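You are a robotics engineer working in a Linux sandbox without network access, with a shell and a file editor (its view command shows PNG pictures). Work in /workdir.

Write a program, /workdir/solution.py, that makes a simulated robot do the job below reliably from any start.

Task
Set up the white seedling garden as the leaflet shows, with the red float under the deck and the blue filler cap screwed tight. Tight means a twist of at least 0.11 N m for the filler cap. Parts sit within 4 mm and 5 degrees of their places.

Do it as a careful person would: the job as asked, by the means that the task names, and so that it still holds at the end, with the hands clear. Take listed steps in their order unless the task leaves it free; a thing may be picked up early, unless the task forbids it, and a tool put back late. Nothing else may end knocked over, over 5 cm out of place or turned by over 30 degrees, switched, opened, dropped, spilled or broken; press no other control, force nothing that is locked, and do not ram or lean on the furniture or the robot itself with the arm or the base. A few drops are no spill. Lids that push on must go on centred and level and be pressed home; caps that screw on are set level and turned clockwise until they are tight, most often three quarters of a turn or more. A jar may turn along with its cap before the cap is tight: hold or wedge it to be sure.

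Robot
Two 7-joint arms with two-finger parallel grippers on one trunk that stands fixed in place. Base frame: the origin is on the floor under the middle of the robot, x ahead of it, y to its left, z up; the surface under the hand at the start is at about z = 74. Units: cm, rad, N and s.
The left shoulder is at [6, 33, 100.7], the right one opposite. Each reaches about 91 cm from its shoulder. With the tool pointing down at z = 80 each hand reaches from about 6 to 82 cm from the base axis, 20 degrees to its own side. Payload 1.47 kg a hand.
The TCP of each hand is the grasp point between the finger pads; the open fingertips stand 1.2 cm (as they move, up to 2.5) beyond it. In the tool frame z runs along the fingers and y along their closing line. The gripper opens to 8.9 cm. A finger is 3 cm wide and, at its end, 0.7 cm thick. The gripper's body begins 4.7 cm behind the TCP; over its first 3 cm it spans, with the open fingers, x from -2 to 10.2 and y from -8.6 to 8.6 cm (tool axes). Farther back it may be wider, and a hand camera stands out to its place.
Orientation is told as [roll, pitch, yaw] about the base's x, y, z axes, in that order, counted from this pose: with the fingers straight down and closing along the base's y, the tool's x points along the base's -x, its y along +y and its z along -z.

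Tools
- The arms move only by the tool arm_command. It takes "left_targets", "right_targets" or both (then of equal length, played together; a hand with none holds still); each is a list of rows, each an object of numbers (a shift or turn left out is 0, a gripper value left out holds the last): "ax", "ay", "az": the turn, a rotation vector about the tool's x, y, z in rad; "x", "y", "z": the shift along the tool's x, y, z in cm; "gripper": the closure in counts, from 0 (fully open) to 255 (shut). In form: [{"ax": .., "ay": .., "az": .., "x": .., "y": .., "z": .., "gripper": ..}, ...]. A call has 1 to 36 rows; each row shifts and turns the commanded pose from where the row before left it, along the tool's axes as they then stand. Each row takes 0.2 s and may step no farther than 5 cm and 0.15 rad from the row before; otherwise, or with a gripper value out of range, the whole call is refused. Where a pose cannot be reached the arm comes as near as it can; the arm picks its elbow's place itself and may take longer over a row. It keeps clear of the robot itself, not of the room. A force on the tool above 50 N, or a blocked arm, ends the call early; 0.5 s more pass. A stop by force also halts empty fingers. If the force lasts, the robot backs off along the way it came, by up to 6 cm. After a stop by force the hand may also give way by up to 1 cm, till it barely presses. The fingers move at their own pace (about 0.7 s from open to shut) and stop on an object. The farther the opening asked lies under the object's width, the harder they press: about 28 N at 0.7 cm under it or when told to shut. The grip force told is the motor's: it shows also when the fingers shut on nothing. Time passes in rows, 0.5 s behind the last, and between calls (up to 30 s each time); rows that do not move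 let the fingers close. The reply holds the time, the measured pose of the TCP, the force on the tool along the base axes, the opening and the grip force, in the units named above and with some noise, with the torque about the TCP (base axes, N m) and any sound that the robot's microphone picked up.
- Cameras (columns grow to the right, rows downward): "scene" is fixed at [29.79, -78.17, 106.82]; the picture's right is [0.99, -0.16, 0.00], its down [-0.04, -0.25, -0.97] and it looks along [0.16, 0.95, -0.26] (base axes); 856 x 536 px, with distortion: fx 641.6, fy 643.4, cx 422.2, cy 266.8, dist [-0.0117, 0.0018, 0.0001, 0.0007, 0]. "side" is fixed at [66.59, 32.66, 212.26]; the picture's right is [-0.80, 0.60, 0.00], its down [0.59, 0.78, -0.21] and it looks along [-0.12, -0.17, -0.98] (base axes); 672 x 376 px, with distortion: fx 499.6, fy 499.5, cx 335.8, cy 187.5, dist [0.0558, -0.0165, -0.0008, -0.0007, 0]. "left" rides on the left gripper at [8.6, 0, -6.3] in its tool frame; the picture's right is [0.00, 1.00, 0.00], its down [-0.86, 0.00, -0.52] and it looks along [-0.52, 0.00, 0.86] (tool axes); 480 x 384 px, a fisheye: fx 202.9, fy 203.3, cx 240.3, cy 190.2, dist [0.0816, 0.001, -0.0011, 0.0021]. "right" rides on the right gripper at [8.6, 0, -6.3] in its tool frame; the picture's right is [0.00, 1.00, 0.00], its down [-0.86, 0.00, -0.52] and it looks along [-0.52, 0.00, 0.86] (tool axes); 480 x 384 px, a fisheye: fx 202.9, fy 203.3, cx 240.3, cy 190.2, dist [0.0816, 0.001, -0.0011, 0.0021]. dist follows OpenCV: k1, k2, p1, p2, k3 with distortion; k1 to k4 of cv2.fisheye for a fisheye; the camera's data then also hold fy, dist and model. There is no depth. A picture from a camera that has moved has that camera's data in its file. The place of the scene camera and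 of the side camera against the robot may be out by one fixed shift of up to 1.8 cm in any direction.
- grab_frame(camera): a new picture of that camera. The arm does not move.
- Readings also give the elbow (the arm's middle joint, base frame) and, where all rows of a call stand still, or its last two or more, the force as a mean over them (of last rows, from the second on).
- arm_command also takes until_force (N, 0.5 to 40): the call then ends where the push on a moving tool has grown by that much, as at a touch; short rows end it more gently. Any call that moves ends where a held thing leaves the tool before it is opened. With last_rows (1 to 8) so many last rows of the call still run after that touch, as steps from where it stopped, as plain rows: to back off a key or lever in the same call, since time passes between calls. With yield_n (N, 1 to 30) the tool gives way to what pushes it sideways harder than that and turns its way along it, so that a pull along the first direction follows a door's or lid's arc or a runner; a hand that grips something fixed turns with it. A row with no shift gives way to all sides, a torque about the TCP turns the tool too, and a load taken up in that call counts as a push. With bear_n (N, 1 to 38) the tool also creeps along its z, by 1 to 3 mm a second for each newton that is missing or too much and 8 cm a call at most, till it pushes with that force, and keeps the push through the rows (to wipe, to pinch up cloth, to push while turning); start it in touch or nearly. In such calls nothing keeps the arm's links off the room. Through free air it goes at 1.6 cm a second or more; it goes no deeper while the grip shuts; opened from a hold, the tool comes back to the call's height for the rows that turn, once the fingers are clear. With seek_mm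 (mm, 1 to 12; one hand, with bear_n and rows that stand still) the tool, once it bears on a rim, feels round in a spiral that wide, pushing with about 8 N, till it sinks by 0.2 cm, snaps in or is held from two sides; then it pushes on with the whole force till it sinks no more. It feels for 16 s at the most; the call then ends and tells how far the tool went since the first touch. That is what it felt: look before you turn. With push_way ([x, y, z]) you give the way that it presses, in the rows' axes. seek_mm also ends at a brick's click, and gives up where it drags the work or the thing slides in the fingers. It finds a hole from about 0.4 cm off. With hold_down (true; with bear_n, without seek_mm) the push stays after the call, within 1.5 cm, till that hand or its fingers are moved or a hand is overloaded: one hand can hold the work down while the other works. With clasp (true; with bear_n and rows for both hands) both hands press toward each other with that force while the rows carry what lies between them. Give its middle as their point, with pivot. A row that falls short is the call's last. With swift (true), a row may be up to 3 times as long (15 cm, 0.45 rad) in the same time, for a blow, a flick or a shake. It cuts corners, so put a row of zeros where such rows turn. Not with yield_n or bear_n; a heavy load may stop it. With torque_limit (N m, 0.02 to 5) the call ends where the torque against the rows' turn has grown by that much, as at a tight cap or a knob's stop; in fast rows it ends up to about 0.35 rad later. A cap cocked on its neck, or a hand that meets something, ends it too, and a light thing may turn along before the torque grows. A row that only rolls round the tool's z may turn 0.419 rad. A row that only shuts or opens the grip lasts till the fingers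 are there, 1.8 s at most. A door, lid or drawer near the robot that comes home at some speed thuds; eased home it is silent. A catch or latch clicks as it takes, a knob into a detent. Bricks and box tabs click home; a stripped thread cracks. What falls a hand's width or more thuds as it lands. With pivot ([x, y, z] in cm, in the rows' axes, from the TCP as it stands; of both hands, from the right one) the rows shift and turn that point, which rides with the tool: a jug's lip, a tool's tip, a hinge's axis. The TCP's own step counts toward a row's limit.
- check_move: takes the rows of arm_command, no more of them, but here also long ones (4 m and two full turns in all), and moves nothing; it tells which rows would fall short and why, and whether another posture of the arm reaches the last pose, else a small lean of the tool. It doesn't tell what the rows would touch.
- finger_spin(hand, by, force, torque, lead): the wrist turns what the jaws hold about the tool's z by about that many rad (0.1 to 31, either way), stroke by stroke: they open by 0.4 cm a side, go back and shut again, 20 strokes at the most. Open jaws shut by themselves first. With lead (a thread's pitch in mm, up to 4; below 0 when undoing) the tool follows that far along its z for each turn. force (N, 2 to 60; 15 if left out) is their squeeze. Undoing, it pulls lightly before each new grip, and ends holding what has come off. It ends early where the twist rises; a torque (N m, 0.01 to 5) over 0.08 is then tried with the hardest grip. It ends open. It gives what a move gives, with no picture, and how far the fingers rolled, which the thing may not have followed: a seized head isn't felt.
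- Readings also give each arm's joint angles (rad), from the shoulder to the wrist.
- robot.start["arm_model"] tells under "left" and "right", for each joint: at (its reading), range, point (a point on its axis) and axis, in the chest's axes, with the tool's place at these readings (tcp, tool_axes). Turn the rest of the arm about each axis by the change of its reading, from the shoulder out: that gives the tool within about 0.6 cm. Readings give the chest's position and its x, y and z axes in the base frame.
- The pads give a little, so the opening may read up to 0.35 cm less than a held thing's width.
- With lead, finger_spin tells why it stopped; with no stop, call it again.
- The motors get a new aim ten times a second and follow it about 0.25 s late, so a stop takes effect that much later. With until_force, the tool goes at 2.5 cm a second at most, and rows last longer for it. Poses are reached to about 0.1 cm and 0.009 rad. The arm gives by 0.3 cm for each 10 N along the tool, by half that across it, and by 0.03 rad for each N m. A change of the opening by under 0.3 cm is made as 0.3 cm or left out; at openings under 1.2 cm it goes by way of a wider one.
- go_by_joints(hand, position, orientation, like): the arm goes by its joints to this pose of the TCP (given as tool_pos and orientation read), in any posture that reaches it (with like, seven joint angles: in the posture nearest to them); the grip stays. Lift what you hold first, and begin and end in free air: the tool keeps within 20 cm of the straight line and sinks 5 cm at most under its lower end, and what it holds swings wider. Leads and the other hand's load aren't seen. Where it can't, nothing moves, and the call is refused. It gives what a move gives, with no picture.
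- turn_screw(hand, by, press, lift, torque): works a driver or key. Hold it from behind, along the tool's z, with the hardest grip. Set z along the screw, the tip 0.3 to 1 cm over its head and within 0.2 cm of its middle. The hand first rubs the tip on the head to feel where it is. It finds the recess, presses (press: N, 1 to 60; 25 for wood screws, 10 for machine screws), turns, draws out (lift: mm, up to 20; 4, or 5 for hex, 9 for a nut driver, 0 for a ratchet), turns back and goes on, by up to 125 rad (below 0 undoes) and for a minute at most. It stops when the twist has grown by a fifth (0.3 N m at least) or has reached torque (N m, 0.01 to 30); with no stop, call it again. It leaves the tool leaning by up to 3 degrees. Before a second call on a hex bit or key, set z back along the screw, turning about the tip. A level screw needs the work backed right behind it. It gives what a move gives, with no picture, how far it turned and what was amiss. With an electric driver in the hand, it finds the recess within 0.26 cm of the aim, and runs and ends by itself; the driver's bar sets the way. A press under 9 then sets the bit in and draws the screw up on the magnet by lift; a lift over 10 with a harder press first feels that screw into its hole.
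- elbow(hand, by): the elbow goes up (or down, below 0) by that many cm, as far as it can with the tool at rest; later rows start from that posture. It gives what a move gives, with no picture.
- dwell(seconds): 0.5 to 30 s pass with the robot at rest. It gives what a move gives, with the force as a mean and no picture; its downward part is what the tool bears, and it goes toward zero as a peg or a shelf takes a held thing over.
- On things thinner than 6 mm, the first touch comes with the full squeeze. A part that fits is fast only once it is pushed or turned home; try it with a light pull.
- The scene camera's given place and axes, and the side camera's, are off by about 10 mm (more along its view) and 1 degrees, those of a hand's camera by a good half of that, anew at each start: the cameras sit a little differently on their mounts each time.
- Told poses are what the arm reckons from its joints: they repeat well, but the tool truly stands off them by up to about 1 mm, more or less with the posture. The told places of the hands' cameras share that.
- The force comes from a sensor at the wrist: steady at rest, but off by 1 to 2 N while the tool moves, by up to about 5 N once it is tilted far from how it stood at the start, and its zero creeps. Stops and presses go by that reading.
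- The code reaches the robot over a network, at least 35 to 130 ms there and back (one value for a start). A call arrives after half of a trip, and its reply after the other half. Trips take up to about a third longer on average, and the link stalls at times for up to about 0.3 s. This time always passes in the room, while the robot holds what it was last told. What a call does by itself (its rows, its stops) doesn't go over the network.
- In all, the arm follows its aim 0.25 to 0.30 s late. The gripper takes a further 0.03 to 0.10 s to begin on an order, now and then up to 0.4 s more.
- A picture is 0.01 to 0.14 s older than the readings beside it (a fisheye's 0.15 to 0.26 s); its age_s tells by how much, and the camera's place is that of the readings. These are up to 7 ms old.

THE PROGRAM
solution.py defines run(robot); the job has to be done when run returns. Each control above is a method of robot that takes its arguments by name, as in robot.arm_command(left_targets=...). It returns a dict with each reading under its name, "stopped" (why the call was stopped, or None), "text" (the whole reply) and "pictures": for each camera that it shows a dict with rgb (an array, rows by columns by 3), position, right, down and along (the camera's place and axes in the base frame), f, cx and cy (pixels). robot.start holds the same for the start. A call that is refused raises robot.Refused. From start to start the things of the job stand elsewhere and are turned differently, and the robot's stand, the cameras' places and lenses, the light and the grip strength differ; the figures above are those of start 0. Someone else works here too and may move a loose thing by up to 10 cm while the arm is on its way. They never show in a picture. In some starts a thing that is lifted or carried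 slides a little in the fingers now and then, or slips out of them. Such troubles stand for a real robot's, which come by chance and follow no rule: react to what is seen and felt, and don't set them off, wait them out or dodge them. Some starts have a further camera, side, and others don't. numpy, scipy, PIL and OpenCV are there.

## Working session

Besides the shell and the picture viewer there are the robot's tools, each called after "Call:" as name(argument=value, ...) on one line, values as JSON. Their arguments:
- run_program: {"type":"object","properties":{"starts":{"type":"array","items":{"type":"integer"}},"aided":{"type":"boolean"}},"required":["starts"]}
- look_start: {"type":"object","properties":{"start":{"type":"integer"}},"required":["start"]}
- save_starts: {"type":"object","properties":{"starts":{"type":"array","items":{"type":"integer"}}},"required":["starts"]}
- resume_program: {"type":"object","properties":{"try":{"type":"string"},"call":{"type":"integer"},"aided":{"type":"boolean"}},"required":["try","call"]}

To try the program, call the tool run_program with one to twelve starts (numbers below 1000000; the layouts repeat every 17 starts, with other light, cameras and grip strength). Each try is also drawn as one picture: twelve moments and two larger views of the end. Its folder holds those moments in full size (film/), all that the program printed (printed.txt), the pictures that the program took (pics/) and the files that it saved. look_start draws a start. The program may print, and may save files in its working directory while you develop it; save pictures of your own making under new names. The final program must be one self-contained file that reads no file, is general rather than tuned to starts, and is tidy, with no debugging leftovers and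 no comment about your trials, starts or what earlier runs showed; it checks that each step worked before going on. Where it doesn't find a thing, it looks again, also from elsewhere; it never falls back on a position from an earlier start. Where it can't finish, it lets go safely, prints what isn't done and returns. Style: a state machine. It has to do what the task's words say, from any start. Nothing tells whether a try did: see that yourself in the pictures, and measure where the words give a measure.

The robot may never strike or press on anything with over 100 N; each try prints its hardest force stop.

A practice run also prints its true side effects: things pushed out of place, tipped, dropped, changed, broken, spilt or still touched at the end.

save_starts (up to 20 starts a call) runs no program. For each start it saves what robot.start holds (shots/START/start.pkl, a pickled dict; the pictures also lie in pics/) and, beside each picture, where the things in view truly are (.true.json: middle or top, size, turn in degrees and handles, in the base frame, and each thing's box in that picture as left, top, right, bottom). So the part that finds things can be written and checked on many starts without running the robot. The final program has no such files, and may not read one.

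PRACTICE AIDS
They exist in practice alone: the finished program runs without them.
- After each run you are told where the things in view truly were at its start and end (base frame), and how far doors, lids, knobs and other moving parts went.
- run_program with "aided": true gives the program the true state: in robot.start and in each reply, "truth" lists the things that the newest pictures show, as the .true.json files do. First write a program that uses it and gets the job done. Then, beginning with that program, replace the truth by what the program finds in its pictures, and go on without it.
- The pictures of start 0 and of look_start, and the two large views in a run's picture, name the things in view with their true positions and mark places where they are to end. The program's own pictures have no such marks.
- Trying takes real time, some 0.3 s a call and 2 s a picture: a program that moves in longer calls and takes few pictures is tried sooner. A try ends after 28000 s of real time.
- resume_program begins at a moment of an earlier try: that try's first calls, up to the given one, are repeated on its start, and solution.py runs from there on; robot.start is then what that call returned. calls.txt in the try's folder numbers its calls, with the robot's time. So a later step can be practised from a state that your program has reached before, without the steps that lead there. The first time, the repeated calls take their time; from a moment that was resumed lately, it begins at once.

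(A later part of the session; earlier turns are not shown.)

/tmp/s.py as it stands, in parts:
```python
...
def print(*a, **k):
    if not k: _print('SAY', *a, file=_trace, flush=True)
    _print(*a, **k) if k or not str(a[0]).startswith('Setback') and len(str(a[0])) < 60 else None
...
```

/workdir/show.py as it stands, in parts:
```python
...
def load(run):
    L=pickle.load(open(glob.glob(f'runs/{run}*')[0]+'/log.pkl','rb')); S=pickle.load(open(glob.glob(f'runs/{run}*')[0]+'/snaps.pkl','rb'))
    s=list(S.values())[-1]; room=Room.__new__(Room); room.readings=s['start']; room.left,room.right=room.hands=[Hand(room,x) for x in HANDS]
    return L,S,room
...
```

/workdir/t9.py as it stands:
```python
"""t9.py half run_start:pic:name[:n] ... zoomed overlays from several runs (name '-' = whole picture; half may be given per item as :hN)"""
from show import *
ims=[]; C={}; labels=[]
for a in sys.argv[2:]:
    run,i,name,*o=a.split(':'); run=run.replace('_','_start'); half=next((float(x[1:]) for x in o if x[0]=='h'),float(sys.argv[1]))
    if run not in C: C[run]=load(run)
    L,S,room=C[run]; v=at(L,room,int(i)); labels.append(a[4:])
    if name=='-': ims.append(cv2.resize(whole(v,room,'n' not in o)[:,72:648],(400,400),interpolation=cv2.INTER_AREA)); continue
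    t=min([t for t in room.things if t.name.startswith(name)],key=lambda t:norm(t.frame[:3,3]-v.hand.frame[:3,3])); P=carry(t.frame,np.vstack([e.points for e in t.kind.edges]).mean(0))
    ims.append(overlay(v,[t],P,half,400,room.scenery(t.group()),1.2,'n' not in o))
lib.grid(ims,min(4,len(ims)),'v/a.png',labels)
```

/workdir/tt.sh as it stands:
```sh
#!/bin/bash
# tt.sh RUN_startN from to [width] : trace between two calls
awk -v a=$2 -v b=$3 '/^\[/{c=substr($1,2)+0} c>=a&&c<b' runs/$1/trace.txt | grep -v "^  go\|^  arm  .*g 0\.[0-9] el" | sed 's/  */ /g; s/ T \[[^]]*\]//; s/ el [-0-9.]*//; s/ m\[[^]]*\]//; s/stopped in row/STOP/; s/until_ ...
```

```bash
cd /workdir && ./tt.sh 042_start182 379 393 260; sed -n '385,394p' runs/042_start182/calls.txt | cut -c1-400; python3 t9.py half 042_182:83:plug 042_182:84:plug 042_182:85:plug 042_182:99:plug 042_182:100:plug 042_182:101:plug
```

```text
[379] CARRY t=584
[385] AIM t=592
 pic 83
 fit plug 0.14 7 d [ 0.04 0.02 0.03 -0.03 0.1 -0.01] e [-0.6 0.2 0.1]
 best plug 0.68 43 d [-0.68 -0.04 1.85 0.07 4.78 0.02] lean 0.08 e [-0.2 -0. -1.8]
SAY Setback: the plug seems to have slid in the fingers
[387] RECOVER t=593
 arm {'uf': 8} [71.54,-12.07,94.73] F [0.8,0.6,-0.5] w 3.12 g 27.6 2.0s 
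[388] EXAMINE t=595
 pic 84
SAY Setback: the right arm was stopped, or lost its load, on its way
[391] RECOVER t=599
 arm {'uf': 8} [71.51,-11.99,101.0] F [1.0,0.4,-0.4] w 4.16 g 0.0 3.1s 
385 591.5 s go_by_joints
386 592.6 s dwell
387 592.7 s grab_frame
388 594.6 s arm_command
389 595.7 s dwell
390 595.8 s grab_frame
391 598.6 s go_by_joints
392 599.8 s arm_command
393 602.9 s arm_command
394 604.8 s go_by_jointsTraceback (most recent call last):
  File "/workdir/t9.py", line 5, in <module>
    run,i,name,*o=a.split(':'); run=run.replace('_','_start'); half=next((float(x[1:]) for x in o if x[0]=='h'),float(sys.argv[1]))
                                                                                                                ~~~~~^^^^^^^^^^^^^
ValueError: could not convert string to float: 'half'
```

View /workdir/runs/042_start182/film.png

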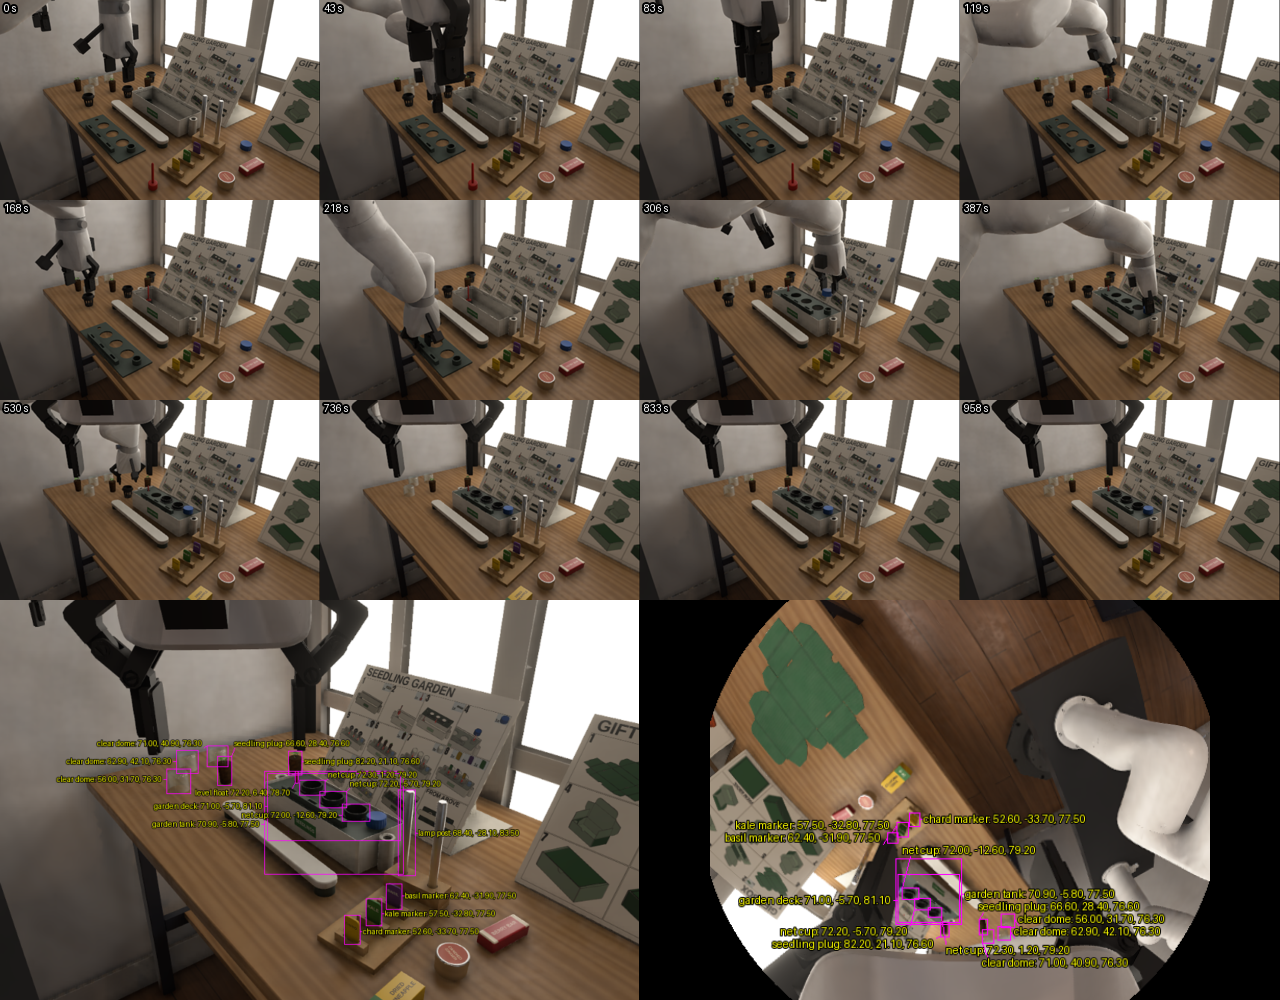

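```bash
cd /workdir && n=$(grep -n "^\[385\] AIM" runs/042_start182/trace.txt | cut -d: -f1); sed -n "$((n-7)),$((n+20))p" runs/042_start182/trace.txt | cut -c1-330; python3 t9.py 7 042_182:83:plug 042_182:84:plug 042_182:85:plug 042_182:99:plug 042_182:100:plug 042_182:101:plug; cat t9.py
```

```text
[379] CARRY t=584
  go left [57.08 30.33 90.61] q [ 0.25  0.27 -0.07  1.89 -0.36  1.1   2.02] dq 0.00 dp 0.03 w 3.12 1.4s 
  go left [59.97 21.84 90.83] q [ 0.42  0.32 -0.09  1.83 -0.4   1.01  1.76] dq 0.00 dp 0.04 w 3.12 1.2s 
  go left [62.86 13.36 91.06] q [ 0.56  0.4  -0.13  1.75 -0.39  0.89  1.44] dq 0.01 dp 0.05 w 3.12 1.2s 
  go left [65.75  4.87 91.28] q [ 0.63  0.51 -0.14  1.61 -0.33  0.77  1.05] dq 0.01 dp 0.05 w 3.12 1.3s 
  go left [68.63 -3.61 91.51] q [ 0.64  0.68 -0.1   1.38 -0.19  0.71  0.58] dq 0.01 dp 0.10 w 3.12 1.3s 
  go left [ 71.52 -12.1   91.73] q [ 0.61  0.96  0.01  0.9  -0.05  0.83  0.09] dq 0.02 dp 0.03 w 3.12 1.4s 
[385] AIM t=592
  pic 83
    fit plug 0.14 7 d [ 0.04  0.02  0.03 -0.03  0.1  -0.01] e [-0.6  0.2  0.1]
    best plug 0.68 43 d [-0.68 -0.04  1.85  0.07  4.78  0.02] lean 0.08 e [-0.2 -0.  -1.8]
SAY Setback: the plug seems to have slid in the fingers
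[387] RECOVER t=593
  arm {'until_force': 8} [71.54,-12.07,94.73] m[ 0.02  0.03 -0.02] F [0.8,0.6,-0.5] T [-0.07,0.12,-0.08] w 3.12 g 27.6 el 17.61 2.0s 
[388] EXAMINE t=595
  pic 84
  go right [ 65.86 -22.3  100.42] q [-0.1   0.2   0.15  1.85  0.71  0.82  1.75] dq 0.01 dp 0.04 w 7.96 2.9s stopped (left hand): the held thing left the tool; the commanded pose is now the measured one
SAY Setback: the right arm was stopped, or lost its load, on its way
[391] RECOVER t=599
  arm  [71.56,-12.04,94.78] m[0.04 0.06 0.03] F [0.9,0.3,-0.4] T [-0.04,0.12,-0.07] w 4.16 g 0.0 el 17.61 1.2s 
  arm {'until_force': 8} [71.51,-11.99,101.0] m[-0.05  0.05 -1.78] F [1.0,0.4,-0.4] T [-0.05,0.13,-0.08] w 4.16 g 0.0 el 16.79 3.1s 
[393] CHOOSE t=603
[393] SEARCH t=603
  go right [ 30. -46. 114.] q [-0.5  -0.65 -0.01  2.11  0.    1.68  1.64] dq 0.00 dp 0.17 w 7.96 1.9s 
  go left [68.55  0.55 94.48] q [ 0.43  0.79 -0.01  1.    0.17  1.22  2.22] dq 0.02 dp 0.07 w 4.16 3.2s 
  arm  [68.6,0.56,94.53] m[0.05 0.01 0.05] F [0.6,0.5,0.4] T [-0.05,0.1,-0.02] w 7.96 g 0.2 el 22.81 1.3s 
  pic 85
  go left [63.8  -1.87 94.48] q [ 0.92  0.66 -0.58  1.33  0.49  1.09  2.51] dq 0.02 dp 0.05 w 7.96 1.6s 
"""t9.py half run_start:pic:name[:n] ... zoomed overlays from several runs (name '-' = whole picture; half may be given per item as :hN)"""
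from show import *
ims=[]; C={}; labels=[]
for a in sys.argv[2:]:
    run,i,name,*o=a.split(':'); run=run.replace('_','_start'); half=next((float(x[1:]) for x in o if x[0]=='h'),float(sys.argv[1]))
    if run not in C: C[run]=load(run)
    L,S,room=C[run]; v=at(L,room,int(i)); labels.append(a[4:])
    if name=='-': ims.append(cv2.resize(whole(v,room,'n' not in o)[:,72:648],(400,400),interpolation=cv2.INTER_AREA)); continue
    t=min([t for t in room.things if t.name.startswith(name)],key=lambda t:norm(t.frame[:3,3]-v.hand.frame[:3,3])); P=carry(t.frame,np.vstack([e.points for e in t.kind.edges]).mean(0))
    ims.append(overlay(v,[t],P,half,400,room.scenery(t.group()),1.2,'n' not in o))
lib.grid(ims,min(4,len(ims)),'v/a.png',labels)
```

View /workdir/v/a.png

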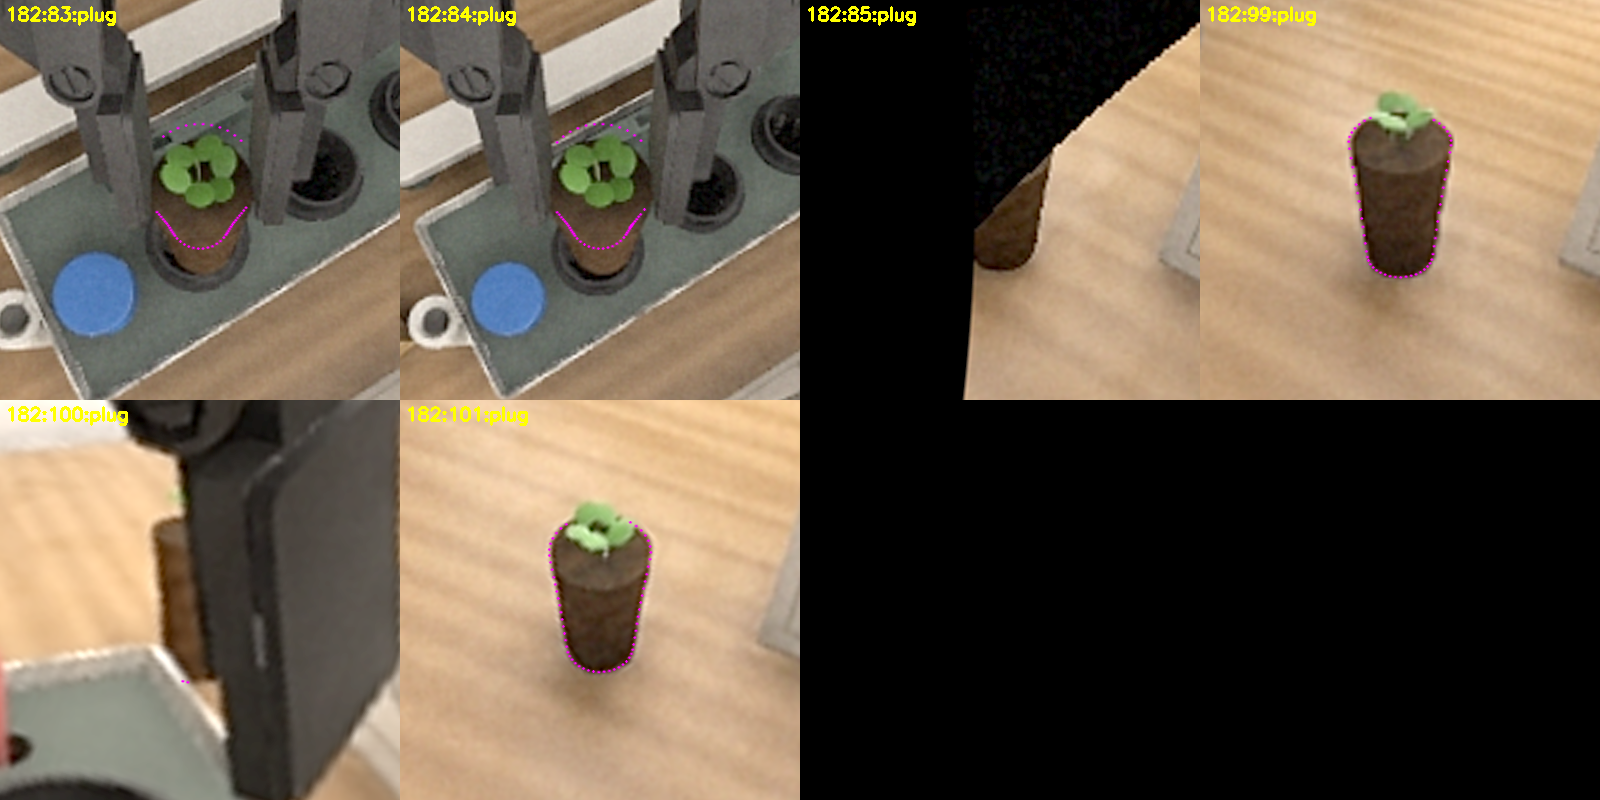

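```bash
cd /workdir && python3 - <<'P'
import re
st=''
for l in open('runs/042_start180/trace.txt'):
    if l.startswith('['): st=l.strip()[:60]
    m=re.match(r'\s+fit tank ([\d.]+) (\d+) d \[([^\]]*)\]',l)
    if m:
        d=[float(x) for x in m[3].split()]
        if max(map(abs,d[:2]))>0.25 or abs(d[5])>0.7: print(st,l.strip())
P
./tt.sh 042_start183 754 990 170 | grep -v "^ pic" | head -150
```

```text
[401] AIM t=606 fit tank 0.81 304 d [ 1.42  0.89 -0.    0.    0.   -3.71] e [ 0.1 -0.   0. ]
[754] GRASP t=1120
 arm {'uf': 4.0} [75.08,-20.95,94.75] F [0.3,1.1,1.0] w 3.24 g 0.1 2.2s 
 fit rack 0.66 595 d [-0.01 0. 0. 0. 0. -0.17]
 fit post 0.60 112 d [ 0.01 -0. -0. 0. 0. -0. ] e [ 0.1 0.2 -0. ]
 arm {'uf': 4.0} [75.11,-20.95,91.2] F [0.3,1.0,1.2] w 3.24 g 0.0 2.2s 
 fit rack 0.66 829 d [-0. 0. 0. 0. 0. -0.12]
 fit post 0.61 169 d [ 0. 0. -0. 0. 0. -0.] e [ 0.1 0.2 -0. ]
 arm {'uf': 3} [74.58,-21.07,91.35] F [0.3,1.1,1.1] w 3.24 g 0.1 0.9s 
HOOK slide post at the cap's end [ 0.48 -0.01 0.26 0.15 -6.42 0.1 ]
 arm [74.59,-21.1,91.38] F [0.4,1.1,1.1] w 1.36 g 25.3 1.3s 
 arm [74.56,-21.08,100.41] F [-0.1,0.9,0.7] w 1.36 g 24.8 1.6s 
[765] CARRY t=1133
[766] AIM t=1135
 fit post 0.46 40 d [-0.07 -0.05 -0.03 0.14 -0.67 0.02] e [0.3 0.1 0.2]
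 best post 0.68 54 d [-0.59 -0.04 -0.87 0.15 -1.54 0.03] lean 0.03 e [-0.4 -0.2 1. ]
SAY Setback: the post seems to have slid in the fingers
[768] RECOVER t=1136
 arm {'uf': 8} [73.4,-13.46,103.39] F [0.4,1.0,0.5] w 1.36 g 24.9 2.9s 
[769] EXAMINE t=1139
 fit post 0.45 130 d [-0.13 -0.03 0.05 0.11 -0.75 0.02] e [0.3 0.1 0.1]
 best post 0.71 194 d [ 0.53 -0.04 -0.39 0.11 -6.59 0.02] lean 0.12 e [0.1 0.1 0.7]
 fit post 0.79 66 d [ 0.02 -0.01 0.01 -0. 0.3 -0. ] e [0.1 0.1 0.7]
[780] CARRY t=1160
[781] AIM t=1166
 fit post 0.72 60 d [ 0.02 -0.05 0.01 0.15 0.23 0.03] e [0. 0.1 0.7]
 best post 0.78 69 d [-0.3 -0.05 0.89 0.02 1.51 -0. ] lean 0.03 e [ 0.1 0.2 -0.3]
 fit tank 0.71 282 d [ 0.06 -0.09 -0. 0. 0. -0.25] e [ 0. 0. -0.]
 arm {'uf': 4.0} [72.85,-13.82,96.88] F [-0.2,0.9,0.9] w 1.36 g 24.9 2.2s 
 fit post 0.66 108 d [ 0.02 -0.05 0.01 0.17 0.2 0.03] e [-0. 0.1 0.7]
 best post 0.74 131 d [-0.43 -0.05 0.97 0.08 1.62 0.01] lean 0.02 e [-0. 0. -0.4]
 fit tank 0.72 561 d [ 0.02 -0.02 -0. 0. 0. -0.02] e [-0. 0. -0.]
 arm {'uf': 4.0} [72.84,-13.8,96.87] F [-0.1,1.0,1.0] w 1.36 g 25.1 1.4s 
[787] SEAT t=1172
 arm {'uf': 4.0} [72.87,-13.77,93.4] F [0.4,0.7,1.2] w 1.36 g 24.7 4.9s STOP 21d): the force on the tool changed by as much as was asked; the
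 arm {'bear_n': 8,'seek_mm': 4} [72.94,-13.68,93.28] F [0.0,0.8,9.4] w 1.36 g 25.5 17.2s 
 ! [('the right tool went since the first touch', [0.01, 0.06, -0.1])]
 arm [72.87,-13.71,93.3] F [0.9,0.9,3.4] w 1.36 g 25.0 0.8s 
 arm [72.83,-13.71,98.4] F [0.3,0.9,0.7] w 1.36 g 24.9 2.8s 
[791] EXAMINE t=1197
 fit post 0.67 257 d [-0.04 -0.04 0.02 0.1 -0.17 0.02] e [-0.1 0.1 0.6]
 best post 0.75 302 d [-0.61 -0.04 2.13 0.08 -0.23 0.01] lean 0.01 e [-0.1 0.1 -1.6]
 fit post 0.69 66 d [ 0.03 -0. 0. -0.03 0.39 -0.01] e [-0. 0.1 -1.6]
[804] CARRY t=1219
[805] AIM t=1225
 fit post 0.75 71 d [ 0.01 -0.03 0. 0.17 0.18 0.04] e [-0. 0.1 -1.6]
 best post 0.79 73 d [ 0.53 -0.03 -0.4 0.16 -2.04 0.04] lean 0.04 e [ 0. 0.1 -1.1]
 fit tank 0.66 287 d [-0.02 0.02 -0. 0. 0. 0.07] e [ 0. 0. -0.]
 arm {'uf': 4.0} [72.92,-13.94,99.13] F [0.3,0.6,0.9] w 1.36 g 25.6 2.2s 
 fit post 0.78 143 d [ 0.03 -0.03 0.01 0.24 0.37 0.06] e [ 0. 0.1 -1.5]
 best post 0.78 144 d [ 0.07 -0.03 -0.03 0.25 0.36 0.06] lean 0.01 e [ 0. 0.1 -1.5]
 fit tank 0.69 572 d [ 0.02 0. -0. 0. 0. -0.03] e [ 0. 0. -0.]
 arm {'uf': 4.0} [72.94,-13.93,99.12] F [-0.5,1.1,0.8] w 1.36 g 25.3 1.5s 
[811] SEAT t=1230
 arm {'uf': 4.0} [72.89,-13.92,96.81] F [0.1,1.3,1.5] w 1.36 g 24.9 3.7s STOP 15d): the force on the tool changed by as much as was asked; the
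 arm {'bear_n': 8,'seek_mm': 4} [72.96,-13.91,93.3] F [-0.4,1.6,8.3] w 1.36 g 25.4 19.4s 
 ! [('the right tool went since the first touch', [0.07, 0.04, -0.13])]
 arm [72.84,-13.91,93.3] F [0.6,2.1,3.9] w 1.36 g 25.2 0.8s 
 arm [72.9,-13.84,100.71] F [0.3,1.1,0.8] w 1.36 g 25.1 3.8s 
[815] AIM t=1258
 fit post 0.75 72 d [ 0.03 -0.05 0.04 0.25 0.01 0.06] e [-0.1 0.1 -1.6]
 best post 0.76 79 d [-0.23 -0.06 1.05 0.36 0.85 0.08] lean 0.01 e [ 0. 0.2 -2.7]
 fit tank 0.71 288 d [ 0.01 0.01 -0. 0. 0. -0.03] e [ 0. 0.1 -0. ]
 arm {'uf': 4.0} [72.82,-13.61,99.13] F [-0.1,1.1,1.1] w 1.36 g 25.2 1.6s 
 fit post 0.72 136 d [ 0.05 -0.04 0.05 0.24 0.06 0.06] e [-0. 0. -1.6]
 best post 0.74 136 d [ 0.55 -0.05 -0.28 0.22 -1.87 0.05] lean 0.04 e [ 0. 0.1 -1.2]
 fit tank 0.72 570 d [-0. 0. -0. 0. 0. 0.01] e [ 0. 0.1 -0. ]
 arm {'uf': 4.0} [72.83,-13.62,99.13] F [0.1,1.0,0.9] w 1.36 g 24.8 1.3s 
[821] SEAT t=1263
 arm {'uf': 4.0} [72.85,-13.69,94.6] F [-0.2,0.4,0.8] w 1.36 g 24.7 5.2s 
 arm {'bear_n': 8} [72.91,-13.71,93.32] F [-1.0,0.2,6.1] w 1.36 g 25.0 2.3s 
 arm [72.91,-13.71,93.32] F [0.3,0.8,1.9] w 1.36 g 25.1 0.8s 
 arm [72.98,-13.61,101.05] F [-0.3,0.6,1.0] w 1.36 g 25.2 3.8s 
[825] AIM t=1275
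 fit post 0.73 72 d [ 0.09 -0.01 0.06 -0.08 0.64 -0.02] e [ 0.2 0.1 -1.7]
 best post 0.76 73 d [-0.26 -0. 0.4 -0.1 1.45 -0.03] lean 0.03 e [ 0.1 0. -2.1]
 fit tank 0.71 287 d [ 0.02 0.03 -0. 0. 0. 0.01] e [ 0. 0.1 -0. ]
 arm {'uf': 4.0} [72.99,-13.71,99.15] F [-0.4,0.9,0.8] w 1.36 g 24.8 1.7s 
 fit post 0.76 145 d [ 0.09 -0.02 0.08 -0.06 0.55 -0.02] e [ 0.1 0.1 -1.7]
 fit tank 0.72 572 d [-0. -0.03 -0. 0. 0. -0.02] e [ 0. 0.1 -0. ]
 arm {'uf': 4.0} [72.99,-13.71,99.17] F [-0.2,0.8,0.7] w 1.36 g 25.2 1.2s 
[831] SEAT t=1280
 arm {'uf': 4.0} [72.96,-13.73,94.64] F [0.5,1.0,1.1] w 1.36 g 25.0 5.2s 
 arm {'bear_n': 8} [72.93,-13.72,93.32] F [-0.6,0.4,4.6] w 1.36 g 24.9 2.2s 
 arm [72.93,-13.72,93.32] F [0.2,0.7,1.5] w 1.36 g 25.0 0.8s 
 arm [72.93,-13.74,100.9] F [0.0,0.8,0.5] w 1.36 g 25.3 3.9s 
[835] AIM t=1293
 fit post 0.70 66 d [ 0.05 -0.02 0.05 0.09 0.11 0.02] e [-0.1 0.1 -1.7]
 best post 0.78 76 d [-0.39 -0.03 0.47 0.01 2.73 -0. ] lean 0.04 e [ 0. 0.1 -2.2]
 fit tank 0.72 293 d [-0.03 0.01 -0. 0. 0. 0.11] e [ 0. 0.1 -0. ]
 arm {'uf': 4.0} [72.79,-13.79,99.04] F [0.0,0.8,1.2] w 1.36 g 24.7 1.7s 
 fit post 0.70 132 d [ 0.08 -0.03 0.08 0.06 0.23 0.01] e [ 0. 0.1 -1.7]
 best post 0.70 133 d [-0.25 -0.04 0.35 -0.01 2.52 -0.01] lean 0.04 e [ 0.1 0.2 -2. ]
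 fit tank 0.71 569 d [ 0.01 -0.01 -0. 0. 0. -0.05] e [ 0. 0.1 -0. ]
 arm {'uf': 4.0} [72.81,-13.79,99.06] F [0.0,0.6,1.0] w 1.36 g 25.2 1.4s 
[841] SEAT t=1298
 arm {'uf': 4.0} [72.86,-13.76,94.5] F [0.2,0.8,0.9] w 1.36 g 24.7 5.2s 
 arm {'bear_n': 8} [72.92,-13.75,93.31] F [-1.4,0.4,6.2] w 1.36 g 24.4 2.3s 
 arm [72.81,-13.81,93.32] F [0.9,1.3,1.2] w 1.36 g 25.0 0.9s 
 arm [72.89,-13.77,100.85] F [0.2,0.7,0.9] w 1.36 g 25.1 3.8s 
[845] AIM t=1310
 fit post 0.79 75 d [ 0.04 -0.01 0.04 0.01 -0.14 0. ] e [-0.1 0.1 -1.7]
 best post 0.86 83 d [-0.03 -0.02 0.17 -0.03 1.46 -0.01] lean 0.02 e [ 0.1 0.2 -1.8]
 fit tank 0.68 293 d [ 0.01 0.01 -0. 0. 0. 0.05] e [ 0. 0.1 -0. ]
 arm {'uf': 4.0} [72.93,-14.02,99.09] F [0.0,0.8,1.2] w 1.36 g 25.0 1.8s 
 fit post 0.78 146 d [ 0.08 -0.01 0.07 0.16 0.27 0.04] e [-0. 0.1 -1.7]
 best post 0.78 146 d [ 0.43 -0.01 -0.19 0.17 -0.36 0.04] lean 0.01 e [ 0.1 0.2 -1.3]
 fit tank 0.71 575 d [-0. -0.03 -0. 0. 0. -0.05] e [ 0. 0.1 -0. ]
 arm {'uf': 4.0} [72.94,-14.0,99.1] F [0.0,0.9,1.0] w 1.36 g 24.4 1.4s 
[851] SEAT t=1315
 arm {'uf': 4.0} [72.86,-14.11,96.89] F [0.0,0.9,1.9] w 1.36 g 24.8 3.5s STOP 15d): the force on the tool changed by as much as was asked; the
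 arm {'bear_n': 8,'seek_mm': 4} [72.95,-14.01,96.77] F [-0.2,1.4,9.1] w 1.36 g 25.4 17.2s 
 ! [('the right tool went since the first touch', [0.06, 0.08, -0.13])]
 arm [72.92,-14.03,96.78] F [0.8,0.8,3.7] w 1.36 g 25.0 0.9s 
 arm [72.89,-14.08,100.76] F [-0.2,1.2,1.0] w 1.36 g 24.6 2.4s 
[855] AIM t=1339
 fit post 0.69 65 d [ 0.04 -0.02 0.04 -0.01 0.1 -0.01] e [ 0.1 0. -1.8]
 best post 0.72 68 d [-0.18 -0.02 0.31 0.01 -0.83 0. ] lean 0.02 e [-0.2 -0.1 -2.1]
 fit tank 0.71 292 d [-0.02 0.04 -0. 0. 0. -0.09] e [ 0. 0.2 -0. ]
 arm {'uf': 4.0} [72.84,-13.39,99.1] F [-0.3,0.9,0.9] w 1.36 g 24.7 1.6s 
 fit post 0.71 133 d [ 0.04 -0.04 0.05 -0.04 0.08 -0.02] e [ 0. 0.1 -1.7]
 best post 0.75 139 d [ 0.49 -0.03 -0.25 0.03 -2.26 -0. ] lean 0.04 e [-0. 0.1 -1.3]
 fit tank 0.70 568 d [ 0.01 -0.02 -0. 0. 0. 0.01] e [ 0. 0.1 -0. ]
 arm {'uf': 4.0} [72.8,-13.49,99.12] F [-0.3,0.8,0.9] w 1.36 g 24.6 1.3s 
[861] SEAT t=1344
 arm {'uf': 4.0} [72.81,-13.54,94.64] F [0.3,-1.3,1.1] w 1.36 g 24.9 5.2s 
 arm {'bear_n': 8} [72.8,-13.55,93.21] F [0.8,-1.3,1.9] w 1.36 g 24.5 2.2s 
 arm [72.81,-13.55,93.21] F [0.1,-0.8,2.1] w 1.36 g 24.9 0.8s 
 arm [72.68,-13.58,101.04] F [-0.1,0.8,0.9] w 1.36 g 24.7 3.9s 
SAY Setback: the post at the cap's end doesn't go in
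[865] RECOVER t=1356
 arm {'uf': 8} [72.68,-13.48,104.03] F [-0.1,1.0,0.6] w 1.36 g 25.5 1.8s 
[866] EXAMINE t=1358
 fit post 0.55 173 d [-0. 0.05 -0.04 -0.18 -0.12 -0.03] e [-0.1 0. -1.7]
 best post 0.70 200 d [ 0.59 0.06 -1.76 -0.18 -0.57 -0.04] lean 0.02 e [-0.1 0.1 0.1]
 fit post 0.80 69 d [ 0.04 0.01 0.06 0.04 -0.06 0.01] e [-0. 0.1 0. ]
[880] CARRY t=1383
[884] PUT_DOWN t=1390
 arm [48.32,-1.36,93.23] F [-0.4,0.9,0.9] w 1.36 g 25.2 1.0s 
 arm {'uf': 4.0} [48.28,-1.39,90.17] F [0.1,1.0,1.1] w 1.36 g 25.4 3.5s STOP 13d): the force on the tool changed by as much as was asked; the
 arm [48.27,-1.4,90.24] F [0.0,0.9,0.8] w 1.36 g 25.4 0.8s 
[889] CHOOSE t=1398
[889] SEARCH t=1398
 best post 0.76 285 d [ 0. -0.07 -0.19 0.08 0.61 0. ] lean 0.01 e [-0. 0.1 -0. ]
 find post lean 0.0 z 74 3[71.6 -6.6]
 find post lean 1.6 z 75 67[ 86.2 -52.6] 66[ 85.7 -69.6] 43[ 86.3 -45. ]
 find post lean 1.6 z 81 5[78.1 -5.4] 4[69. 1.5]
 best post 0.77 574 d [ 0.04 -0. -0.04 -0.06 -0.16 -0. ] lean 0.01 e [-0. 0.1 -0. ]
 best post 0.76 565 d [-0.04 -0. 0.04 -0.06 0.53 1.92] lean 0.00 e [-0.1 0.1 0. ]
 PIN post True [48.83 -1. 82.5 ] lean 0.00 e [-0.1 0.1 0. ]
[911] CHOOSE t=1437
```

```bash
cd /workdir && n=$(grep -n "^\[372\] GRASP" runs/042_start180/trace.txt | cut -d: -f1); sed -n "$((n+8)),$((n+62))p" runs/042_start180/trace.txt | cut -c1-200
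```

```text
  arm  [57.97,16.58,79.4] m[0.06 0.03 0.04] F [0.2,0.2,0.5] T [-0.04,0.03,0.0] w 6.63 g 0.0 el 27.7 0.9s 
  arm {'until_force': 3} [57.33,16.28,80.04] m[-0.02  0.06 -0.05] F [-0.3,1.2,0.6] T [-0.16,-0.02,-0.03] w 6.63 g 0.1 el 27.09 1.0s 
HOOK slide net cup at the float's end [-0.61 -0.06  0.73 -0.11  7.91  0.01]
  arm  [57.4,16.17,80.37] m[ 0.05 -0.05  0.28] F [-1.3,0.2,5.8] T [-0.21,0.02,-0.03] w 4.52 g 22.2 el 27.1 1.5s 
  arm  [57.37,16.17,89.07] m[-0.03  0.   -0.3 ] F [0.1,0.3,0.8] T [-0.07,0.04,0.0] w 4.11 g 20.5 el 28.6 1.9s 
[383] CARRY t=580
  go left [59.53  9.31 89.15] q [ 0.41  0.41  0.04  1.74 -0.11  0.94 -2.16] dq 0.04 dp 0.10 w 4.11 2.1s 
  go left [61.76  2.46 89.31] q [ 0.5   0.61  0.02  1.41 -0.05  1.1  -2.19] dq 0.02 dp 0.12 w 4.11 1.3s 
  go left [64.   -4.38 89.47] q [ 0.55  0.91  0.06  0.89 -0.05  1.34 -2.19] dq 0.06 dp 0.06 w 4.08 2.1s 
[386] AIM t=586
  pic 85
    fit net cup 0.11 3 d [ 0.01  0.01  0.01 -0.01  0.01  0.  ] e [-0.5 -0.4  1.3]
    best net cup 0.48 15 d [-0.52  0.03  1.85 -0.03 -8.67 -0.  ] lean 0.15 e [ 0.4 -0.  -0.5]
SAY Setback: the net cup seems to have slid in the fingers
[388] RECOVER t=587
  arm {'until_force': 8} [63.97,-4.39,92.43] m[ 0.01  0.01 -0.02] F [0.0,0.2,0.1] T [-0.05,0.02,0.0] w 4.08 g 19.4 el 18.89 2.0s 
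[389] EXAMINE t=589
  pic 86
  go right [ 42. -20. 114.] q [-0.67 -0.88  0.61  2.21  0.64  1.32  2.06] dq 0.02 dp 0.03 w 7.96 1.7s 
  go right [52.97 -8.49 99.2 ] q [-0.92 -0.71  1.33  2.32  1.19  0.58  2.47] dq 0.02 dp 0.07 w 7.96 1.7s 
  pic 87
  go right [ 42. -20. 114.] q [-0.06 -0.74  0.07  2.44  0.79  1.06  1.98] dq 0.01 dp 0.04 w 7.96 2.5s 
  go right [ 61.45 -15.8   99.2 ] q [0.03 0.21 0.08 1.84 0.74 0.99 1.5 ] dq 0.04 dp 0.15 w 7.96 1.9s 
  pic 88
  go right [ 30. -46. 114.] q [-0.51 -0.65  0.01  2.11  0.01  1.68  1.64] dq 0.01 dp 0.13 w 7.96 2.7s 
    fit net cup 0.27 40 d [-0.06  0.01 -0.09 -0.   -0.07  0.  ] e [-0.5 -0.5  1.5]
    best net cup 0.53 91 d [-0.56  0.04  1.49 -0.08  1.52 -0.  ] lean 0.03 e [-0.1 -0.3 -0.1]
    fit net cup 0.42 15 d [-0.    0.01 -0.   -0.02 -0.01 -0.  ] e [-0.1 -0.3 -0.1]
[400] CARRY t=602
  go left [63.41 -4.49 90.95] q [ 0.57  0.84  0.02  0.98 -0.03  1.3  -2.46] dq 0.02 dp 0.05 w 4.03 3.3s 
[401] AIM t=606
  pic 89
    fit net cup 0.38 13 d [-0.02  0.01 -0.02 -0.02 -0.05 -0.  ] e [-0.1 -0.2 -0. ]
    best net cup 0.49 21 d [-1.47  0.01  1.35 -0.02 -3.97 -0.01] lean 0.07 e [ 1.7 -0.  -1.3]
    fit tank 0.81 304 d [ 1.42  0.89 -0.    0.    0.   -3.71] e [ 0.1 -0.   0. ]
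  arm {'until_force': 4.0} [64.83,-5.84,87.93] m[-0.04 -0.01 -0.05] F [-0.3,0.5,0.6] T [-0.11,-0.04,-0.01] w 4.08 g 19.4 el 18.0 2.3s 
  pic 90
    fit net cup 0.43 28 d [-0.03  0.02 -0.02 -0.03 -0.07 -0.  ] e [-0.1 -0.1 -0.1]
    best net cup 0.56 44 d [-1.53 -0.01  1.35  0.01 -3.72  0.01] lean 0.06 e [ 1.7 -0.1 -1.4]
    fit tank 0.75 547 d [ 0.   -0.01 -0.    0.    0.   -0.  ] e [ 0.1 -0.   0. ]
  arm {'until_force': 4.0} [64.84,-5.83,87.94] m[-0.02  0.01 -0.04] F [-0.2,0.5,0.5] T [-0.1,-0.03,0.0] w 4.03 g 19.4 el 18.0 1.1s 
[407] SEAT t=611
  arm {'until_force': 4.0} [64.79,-5.8,84.37] m[-0.07  0.04  0.04] F [-0.3,0.1,0.6] T [-0.03,-0.04,0.0] w 4.03 g 19.2 el 18.01 4.4s 
[408] RELEASE t=616 off [-0.04 -0.07  0.84 -0.01  0.04 90.02]
  arm  [64.79,-5.8,84.37] m[-0.07  0.04  0.04] F [-0.1,0.3,0.8] T [-0.07,0.0,0.01] w 5.77 g 0.0 el 18.01 1.0s 
  arm  [64.67,-5.8,91.36] m[-0.12  0.   -0.01] F [0.1,0.3,0.9] T [-0.06,0.03,0.0] w 5.77 g 0.0 el 18.1 1.5s 
[410] CHECK t=618
  pic 91
    fit tank 0.81 314 d [-0.01 -0.03 -0.    0.    0.    0.03] e [ 0.1 -0.   0. ]
  go left [ 57.39 -10.69  94.09] q [ 0.71  0.56  0.04  1.43 -0.16  0.94 -2.58] dq 0.06 dp 0.01 w 5.77 2.0s 
  arm  [57.36,-10.71,94.07] m[-0.03 -0.02 -0.02] F [0.5,0.8,0.6] T [-0.12,0.1,-0.02] w 7.96 g 0.1 el 19.89 1.0s 
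  pic 92
  go left [ 57.54 -14.98  94.09] q [ 0.83  0.83 -0.01  0.95 -0.23  1.27 -1.93] dq 0.01 dp 0.03 w 7.96 1.7s 
  pic 93
    fit tank 0.75 860 d [ 0.01  0.02 -0.    0.    0.   -0.04] e [ 0.1 -0.  -0. ]
```

```bash
cd /workdir && python3 - <<'P'
from show import *
L,S,room=load('042_start180')
last=None
for i,(side,r,p,st) in enumerate(L):
    T=p.get('truth'); 
    if not T: continue
    T=T['things'] if isinstance(T,dict) else T
    t=[x for x in T if 'tank' in x['name']]
    if t:
        c=(t[0]['centre'],t[0].get('turn_deg',t[0].get('turn')))
        if c!=last: print(i,side,round(r['time_s']),c)
        last=c
P
n=$(grep -n "pic 80$" runs/042_start180/trace.txt | cut -d: -f1); sed -n "$((n-12)),$((n+26))p" runs/042_start180/trace.txt | cut -c1-200
```

```text
2 right 3 ([63.3, -11.2, 77.5], None)
57 right 328 ([63.3, -11.3, 77.5], None)
85 left 587 ([64.3, -12.6, 77.5], None)
124 left 831 ([64.3, -12.7, 77.5], None)
[352] CARRY t=540
  go left [41.2  10.54 89.06] q [ 0.65  0.08  0.02  2.15 -0.23  1.14 -0.65] dq 0.02 dp 0.08 w 4.84 2.0s 
  go left [46.94  5.09 89.25] q [ 0.74  0.26 -0.04  1.93 -0.3   1.1  -0.98] dq 0.01 dp 0.01 w 4.84 1.1s 
  go left [52.68 -0.35 89.44] q [ 0.77  0.43 -0.05  1.71 -0.33  1.05 -1.35] dq 0.01 dp 0.04 w 4.84 1.2s 
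  go left [58.42 -5.79 89.63] q [ 0.75  0.61 -0.03  1.45 -0.31  1.   -1.77] dq 0.04 dp 0.01 w 4.84 1.3s 
  go left [ 64.15 -11.24  89.82] q [ 0.72  0.85 -0.02  1.07 -0.24  1.02 -2.24] dq 0.02 dp 0.08 w 4.84 1.3s 
[357] AIM t=547
  pic 79
    fit net cup 0.63 33 d [-0.02 -0.02  0.03  0.03 -0.02 -0.01] e [-0.1  0.1 -0.1]
    best net cup 0.72 37 d [-0.23 -0.03  0.2   0.04  1.73 -0.01] lean 0.03 e [ 0.1  0.1 -0.2]
    fit tank 0.79 323 d [-0.01 -0.03 -0.    0.    0.    0.09] e [ 0.1 -0.   0. ]
  arm {'until_force': 4.0} [64.07,-11.24,86.89] m[-0.05 -0.01  0.04] F [0.1,0.6,0.3] T [-0.11,0.05,-0.02] w 4.84 g 20.3 el 16.1 2.9s 
  pic 80
    fit net cup 0.55 56 d [-0.04 -0.02  0.06  0.03 -0.02 -0.01] e [-0.1 -0.  -0. ]
    best net cup 0.65 65 d [-0.22 -0.03  0.16  0.04  1.12 -0.01] lean 0.02 e [ 0.  -0.  -0.1]
    fit tank 0.78 598 d [ 0.    0.02 -0.    0.    0.   -0.01] e [ 0.1 -0.   0. ]
  arm {'until_force': 4.0} [64.19,-11.24,86.85] m[ 0.05 -0.01  0.  ] F [-0.2,0.5,0.4] T [-0.09,0.0,-0.01] w 4.84 g 20.2 el 16.08 1.2s 
[363] SEAT t=553
  arm {'until_force': 4.0} [64.12,-11.22,83.25] m[-0.02  0.01  0.05] F [-0.1,1.0,0.8] T [-0.15,0.03,-0.03] w 4.84 g 20.5 el 15.79 4.4s 
[364] RELEASE t=558 off [ 0.02 -0.02  0.85 -0.21 -0.21 90.  ]
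  arm  [64.08,-11.33,83.25] m[-0.06 -0.1   0.05] F [0.1,0.9,1.0] T [-0.14,0.07,-0.02] w 5.85 g 0.0 el 15.7 1.0s 
  arm  [64.05,-11.33,90.27] m[-0.03  0.    0.02] F [0.2,0.8,0.4] T [-0.12,0.06,-0.03] w 5.85 g 0.1 el 16.4 1.4s 
[366] CHECK t=560
  pic 81
    fit tank 0.79 321 d [-0.01  0.01 -0.    0.    0.    0.03] e [0.1 0.  0. ]
    fit net cup 0.61 33 d [ 0.05 -0.03 -0.04 -0.1   0.16 -0.  ] e [-0.1  0.1 -0.1]
    fit net cup 0.67 36 d [ 0.08 -0.14  0.02 -4.45  2.05  0.  ] e [-0.3  0.1 -0. ]
[368] CHOOSE t=561
[368] APPROACH t=561 net cup at the float's end [57.9  16.41] left tilt 0.00
  arm  [64.05,-11.33,90.27] m[-0.03  0.    0.02] F [-0.1,0.8,0.5] T [-0.13,0.02,-0.03] w 6.63 g 0.2 el 16.4 1.8s 
  go left [57.9  16.41 88.36] q [ 0.3   0.34  0.01  1.85 -0.01  0.95 -2.31] dq 0.01 dp 0.13 w 6.63 2.5s 
  pic 82
    fit net cup 0.74 51 d [ 0.09  0.1   0.    0.    0.   -0.01] e [-0.1 -0.1  0. ]
[372] GRASP t=567
  arm  [57.86,16.69,86.78] m[-0.06  0.15 -0.08] F [0.0,0.1,0.4] T [-0.03,0.0,0.0] w 6.63 g 0.0 el 28.59 1.6s 
  arm {'until_force': 4.0} [57.92,16.49,82.88] m[-0.   -0.05  0.02] F [-0.2,0.1,0.6] T [-0.02,-0.03,0.0] w 6.63 g 0.1 el 28.2 2.2s 
  pic 83
    fit net cup 0.70 89 d [-0.01  0.03  0.    0.    0.   -0.  ] e [-0.1 -0.   0. ]
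  arm {'until_force': 4.0} [57.94,16.46,79.39] m[ 0.04 -0.1   0.03] F [0.1,0.1,1.3] T [-0.03,0.02,0.0] w 6.63 g 0.1 el 27.8 2.1s 
```

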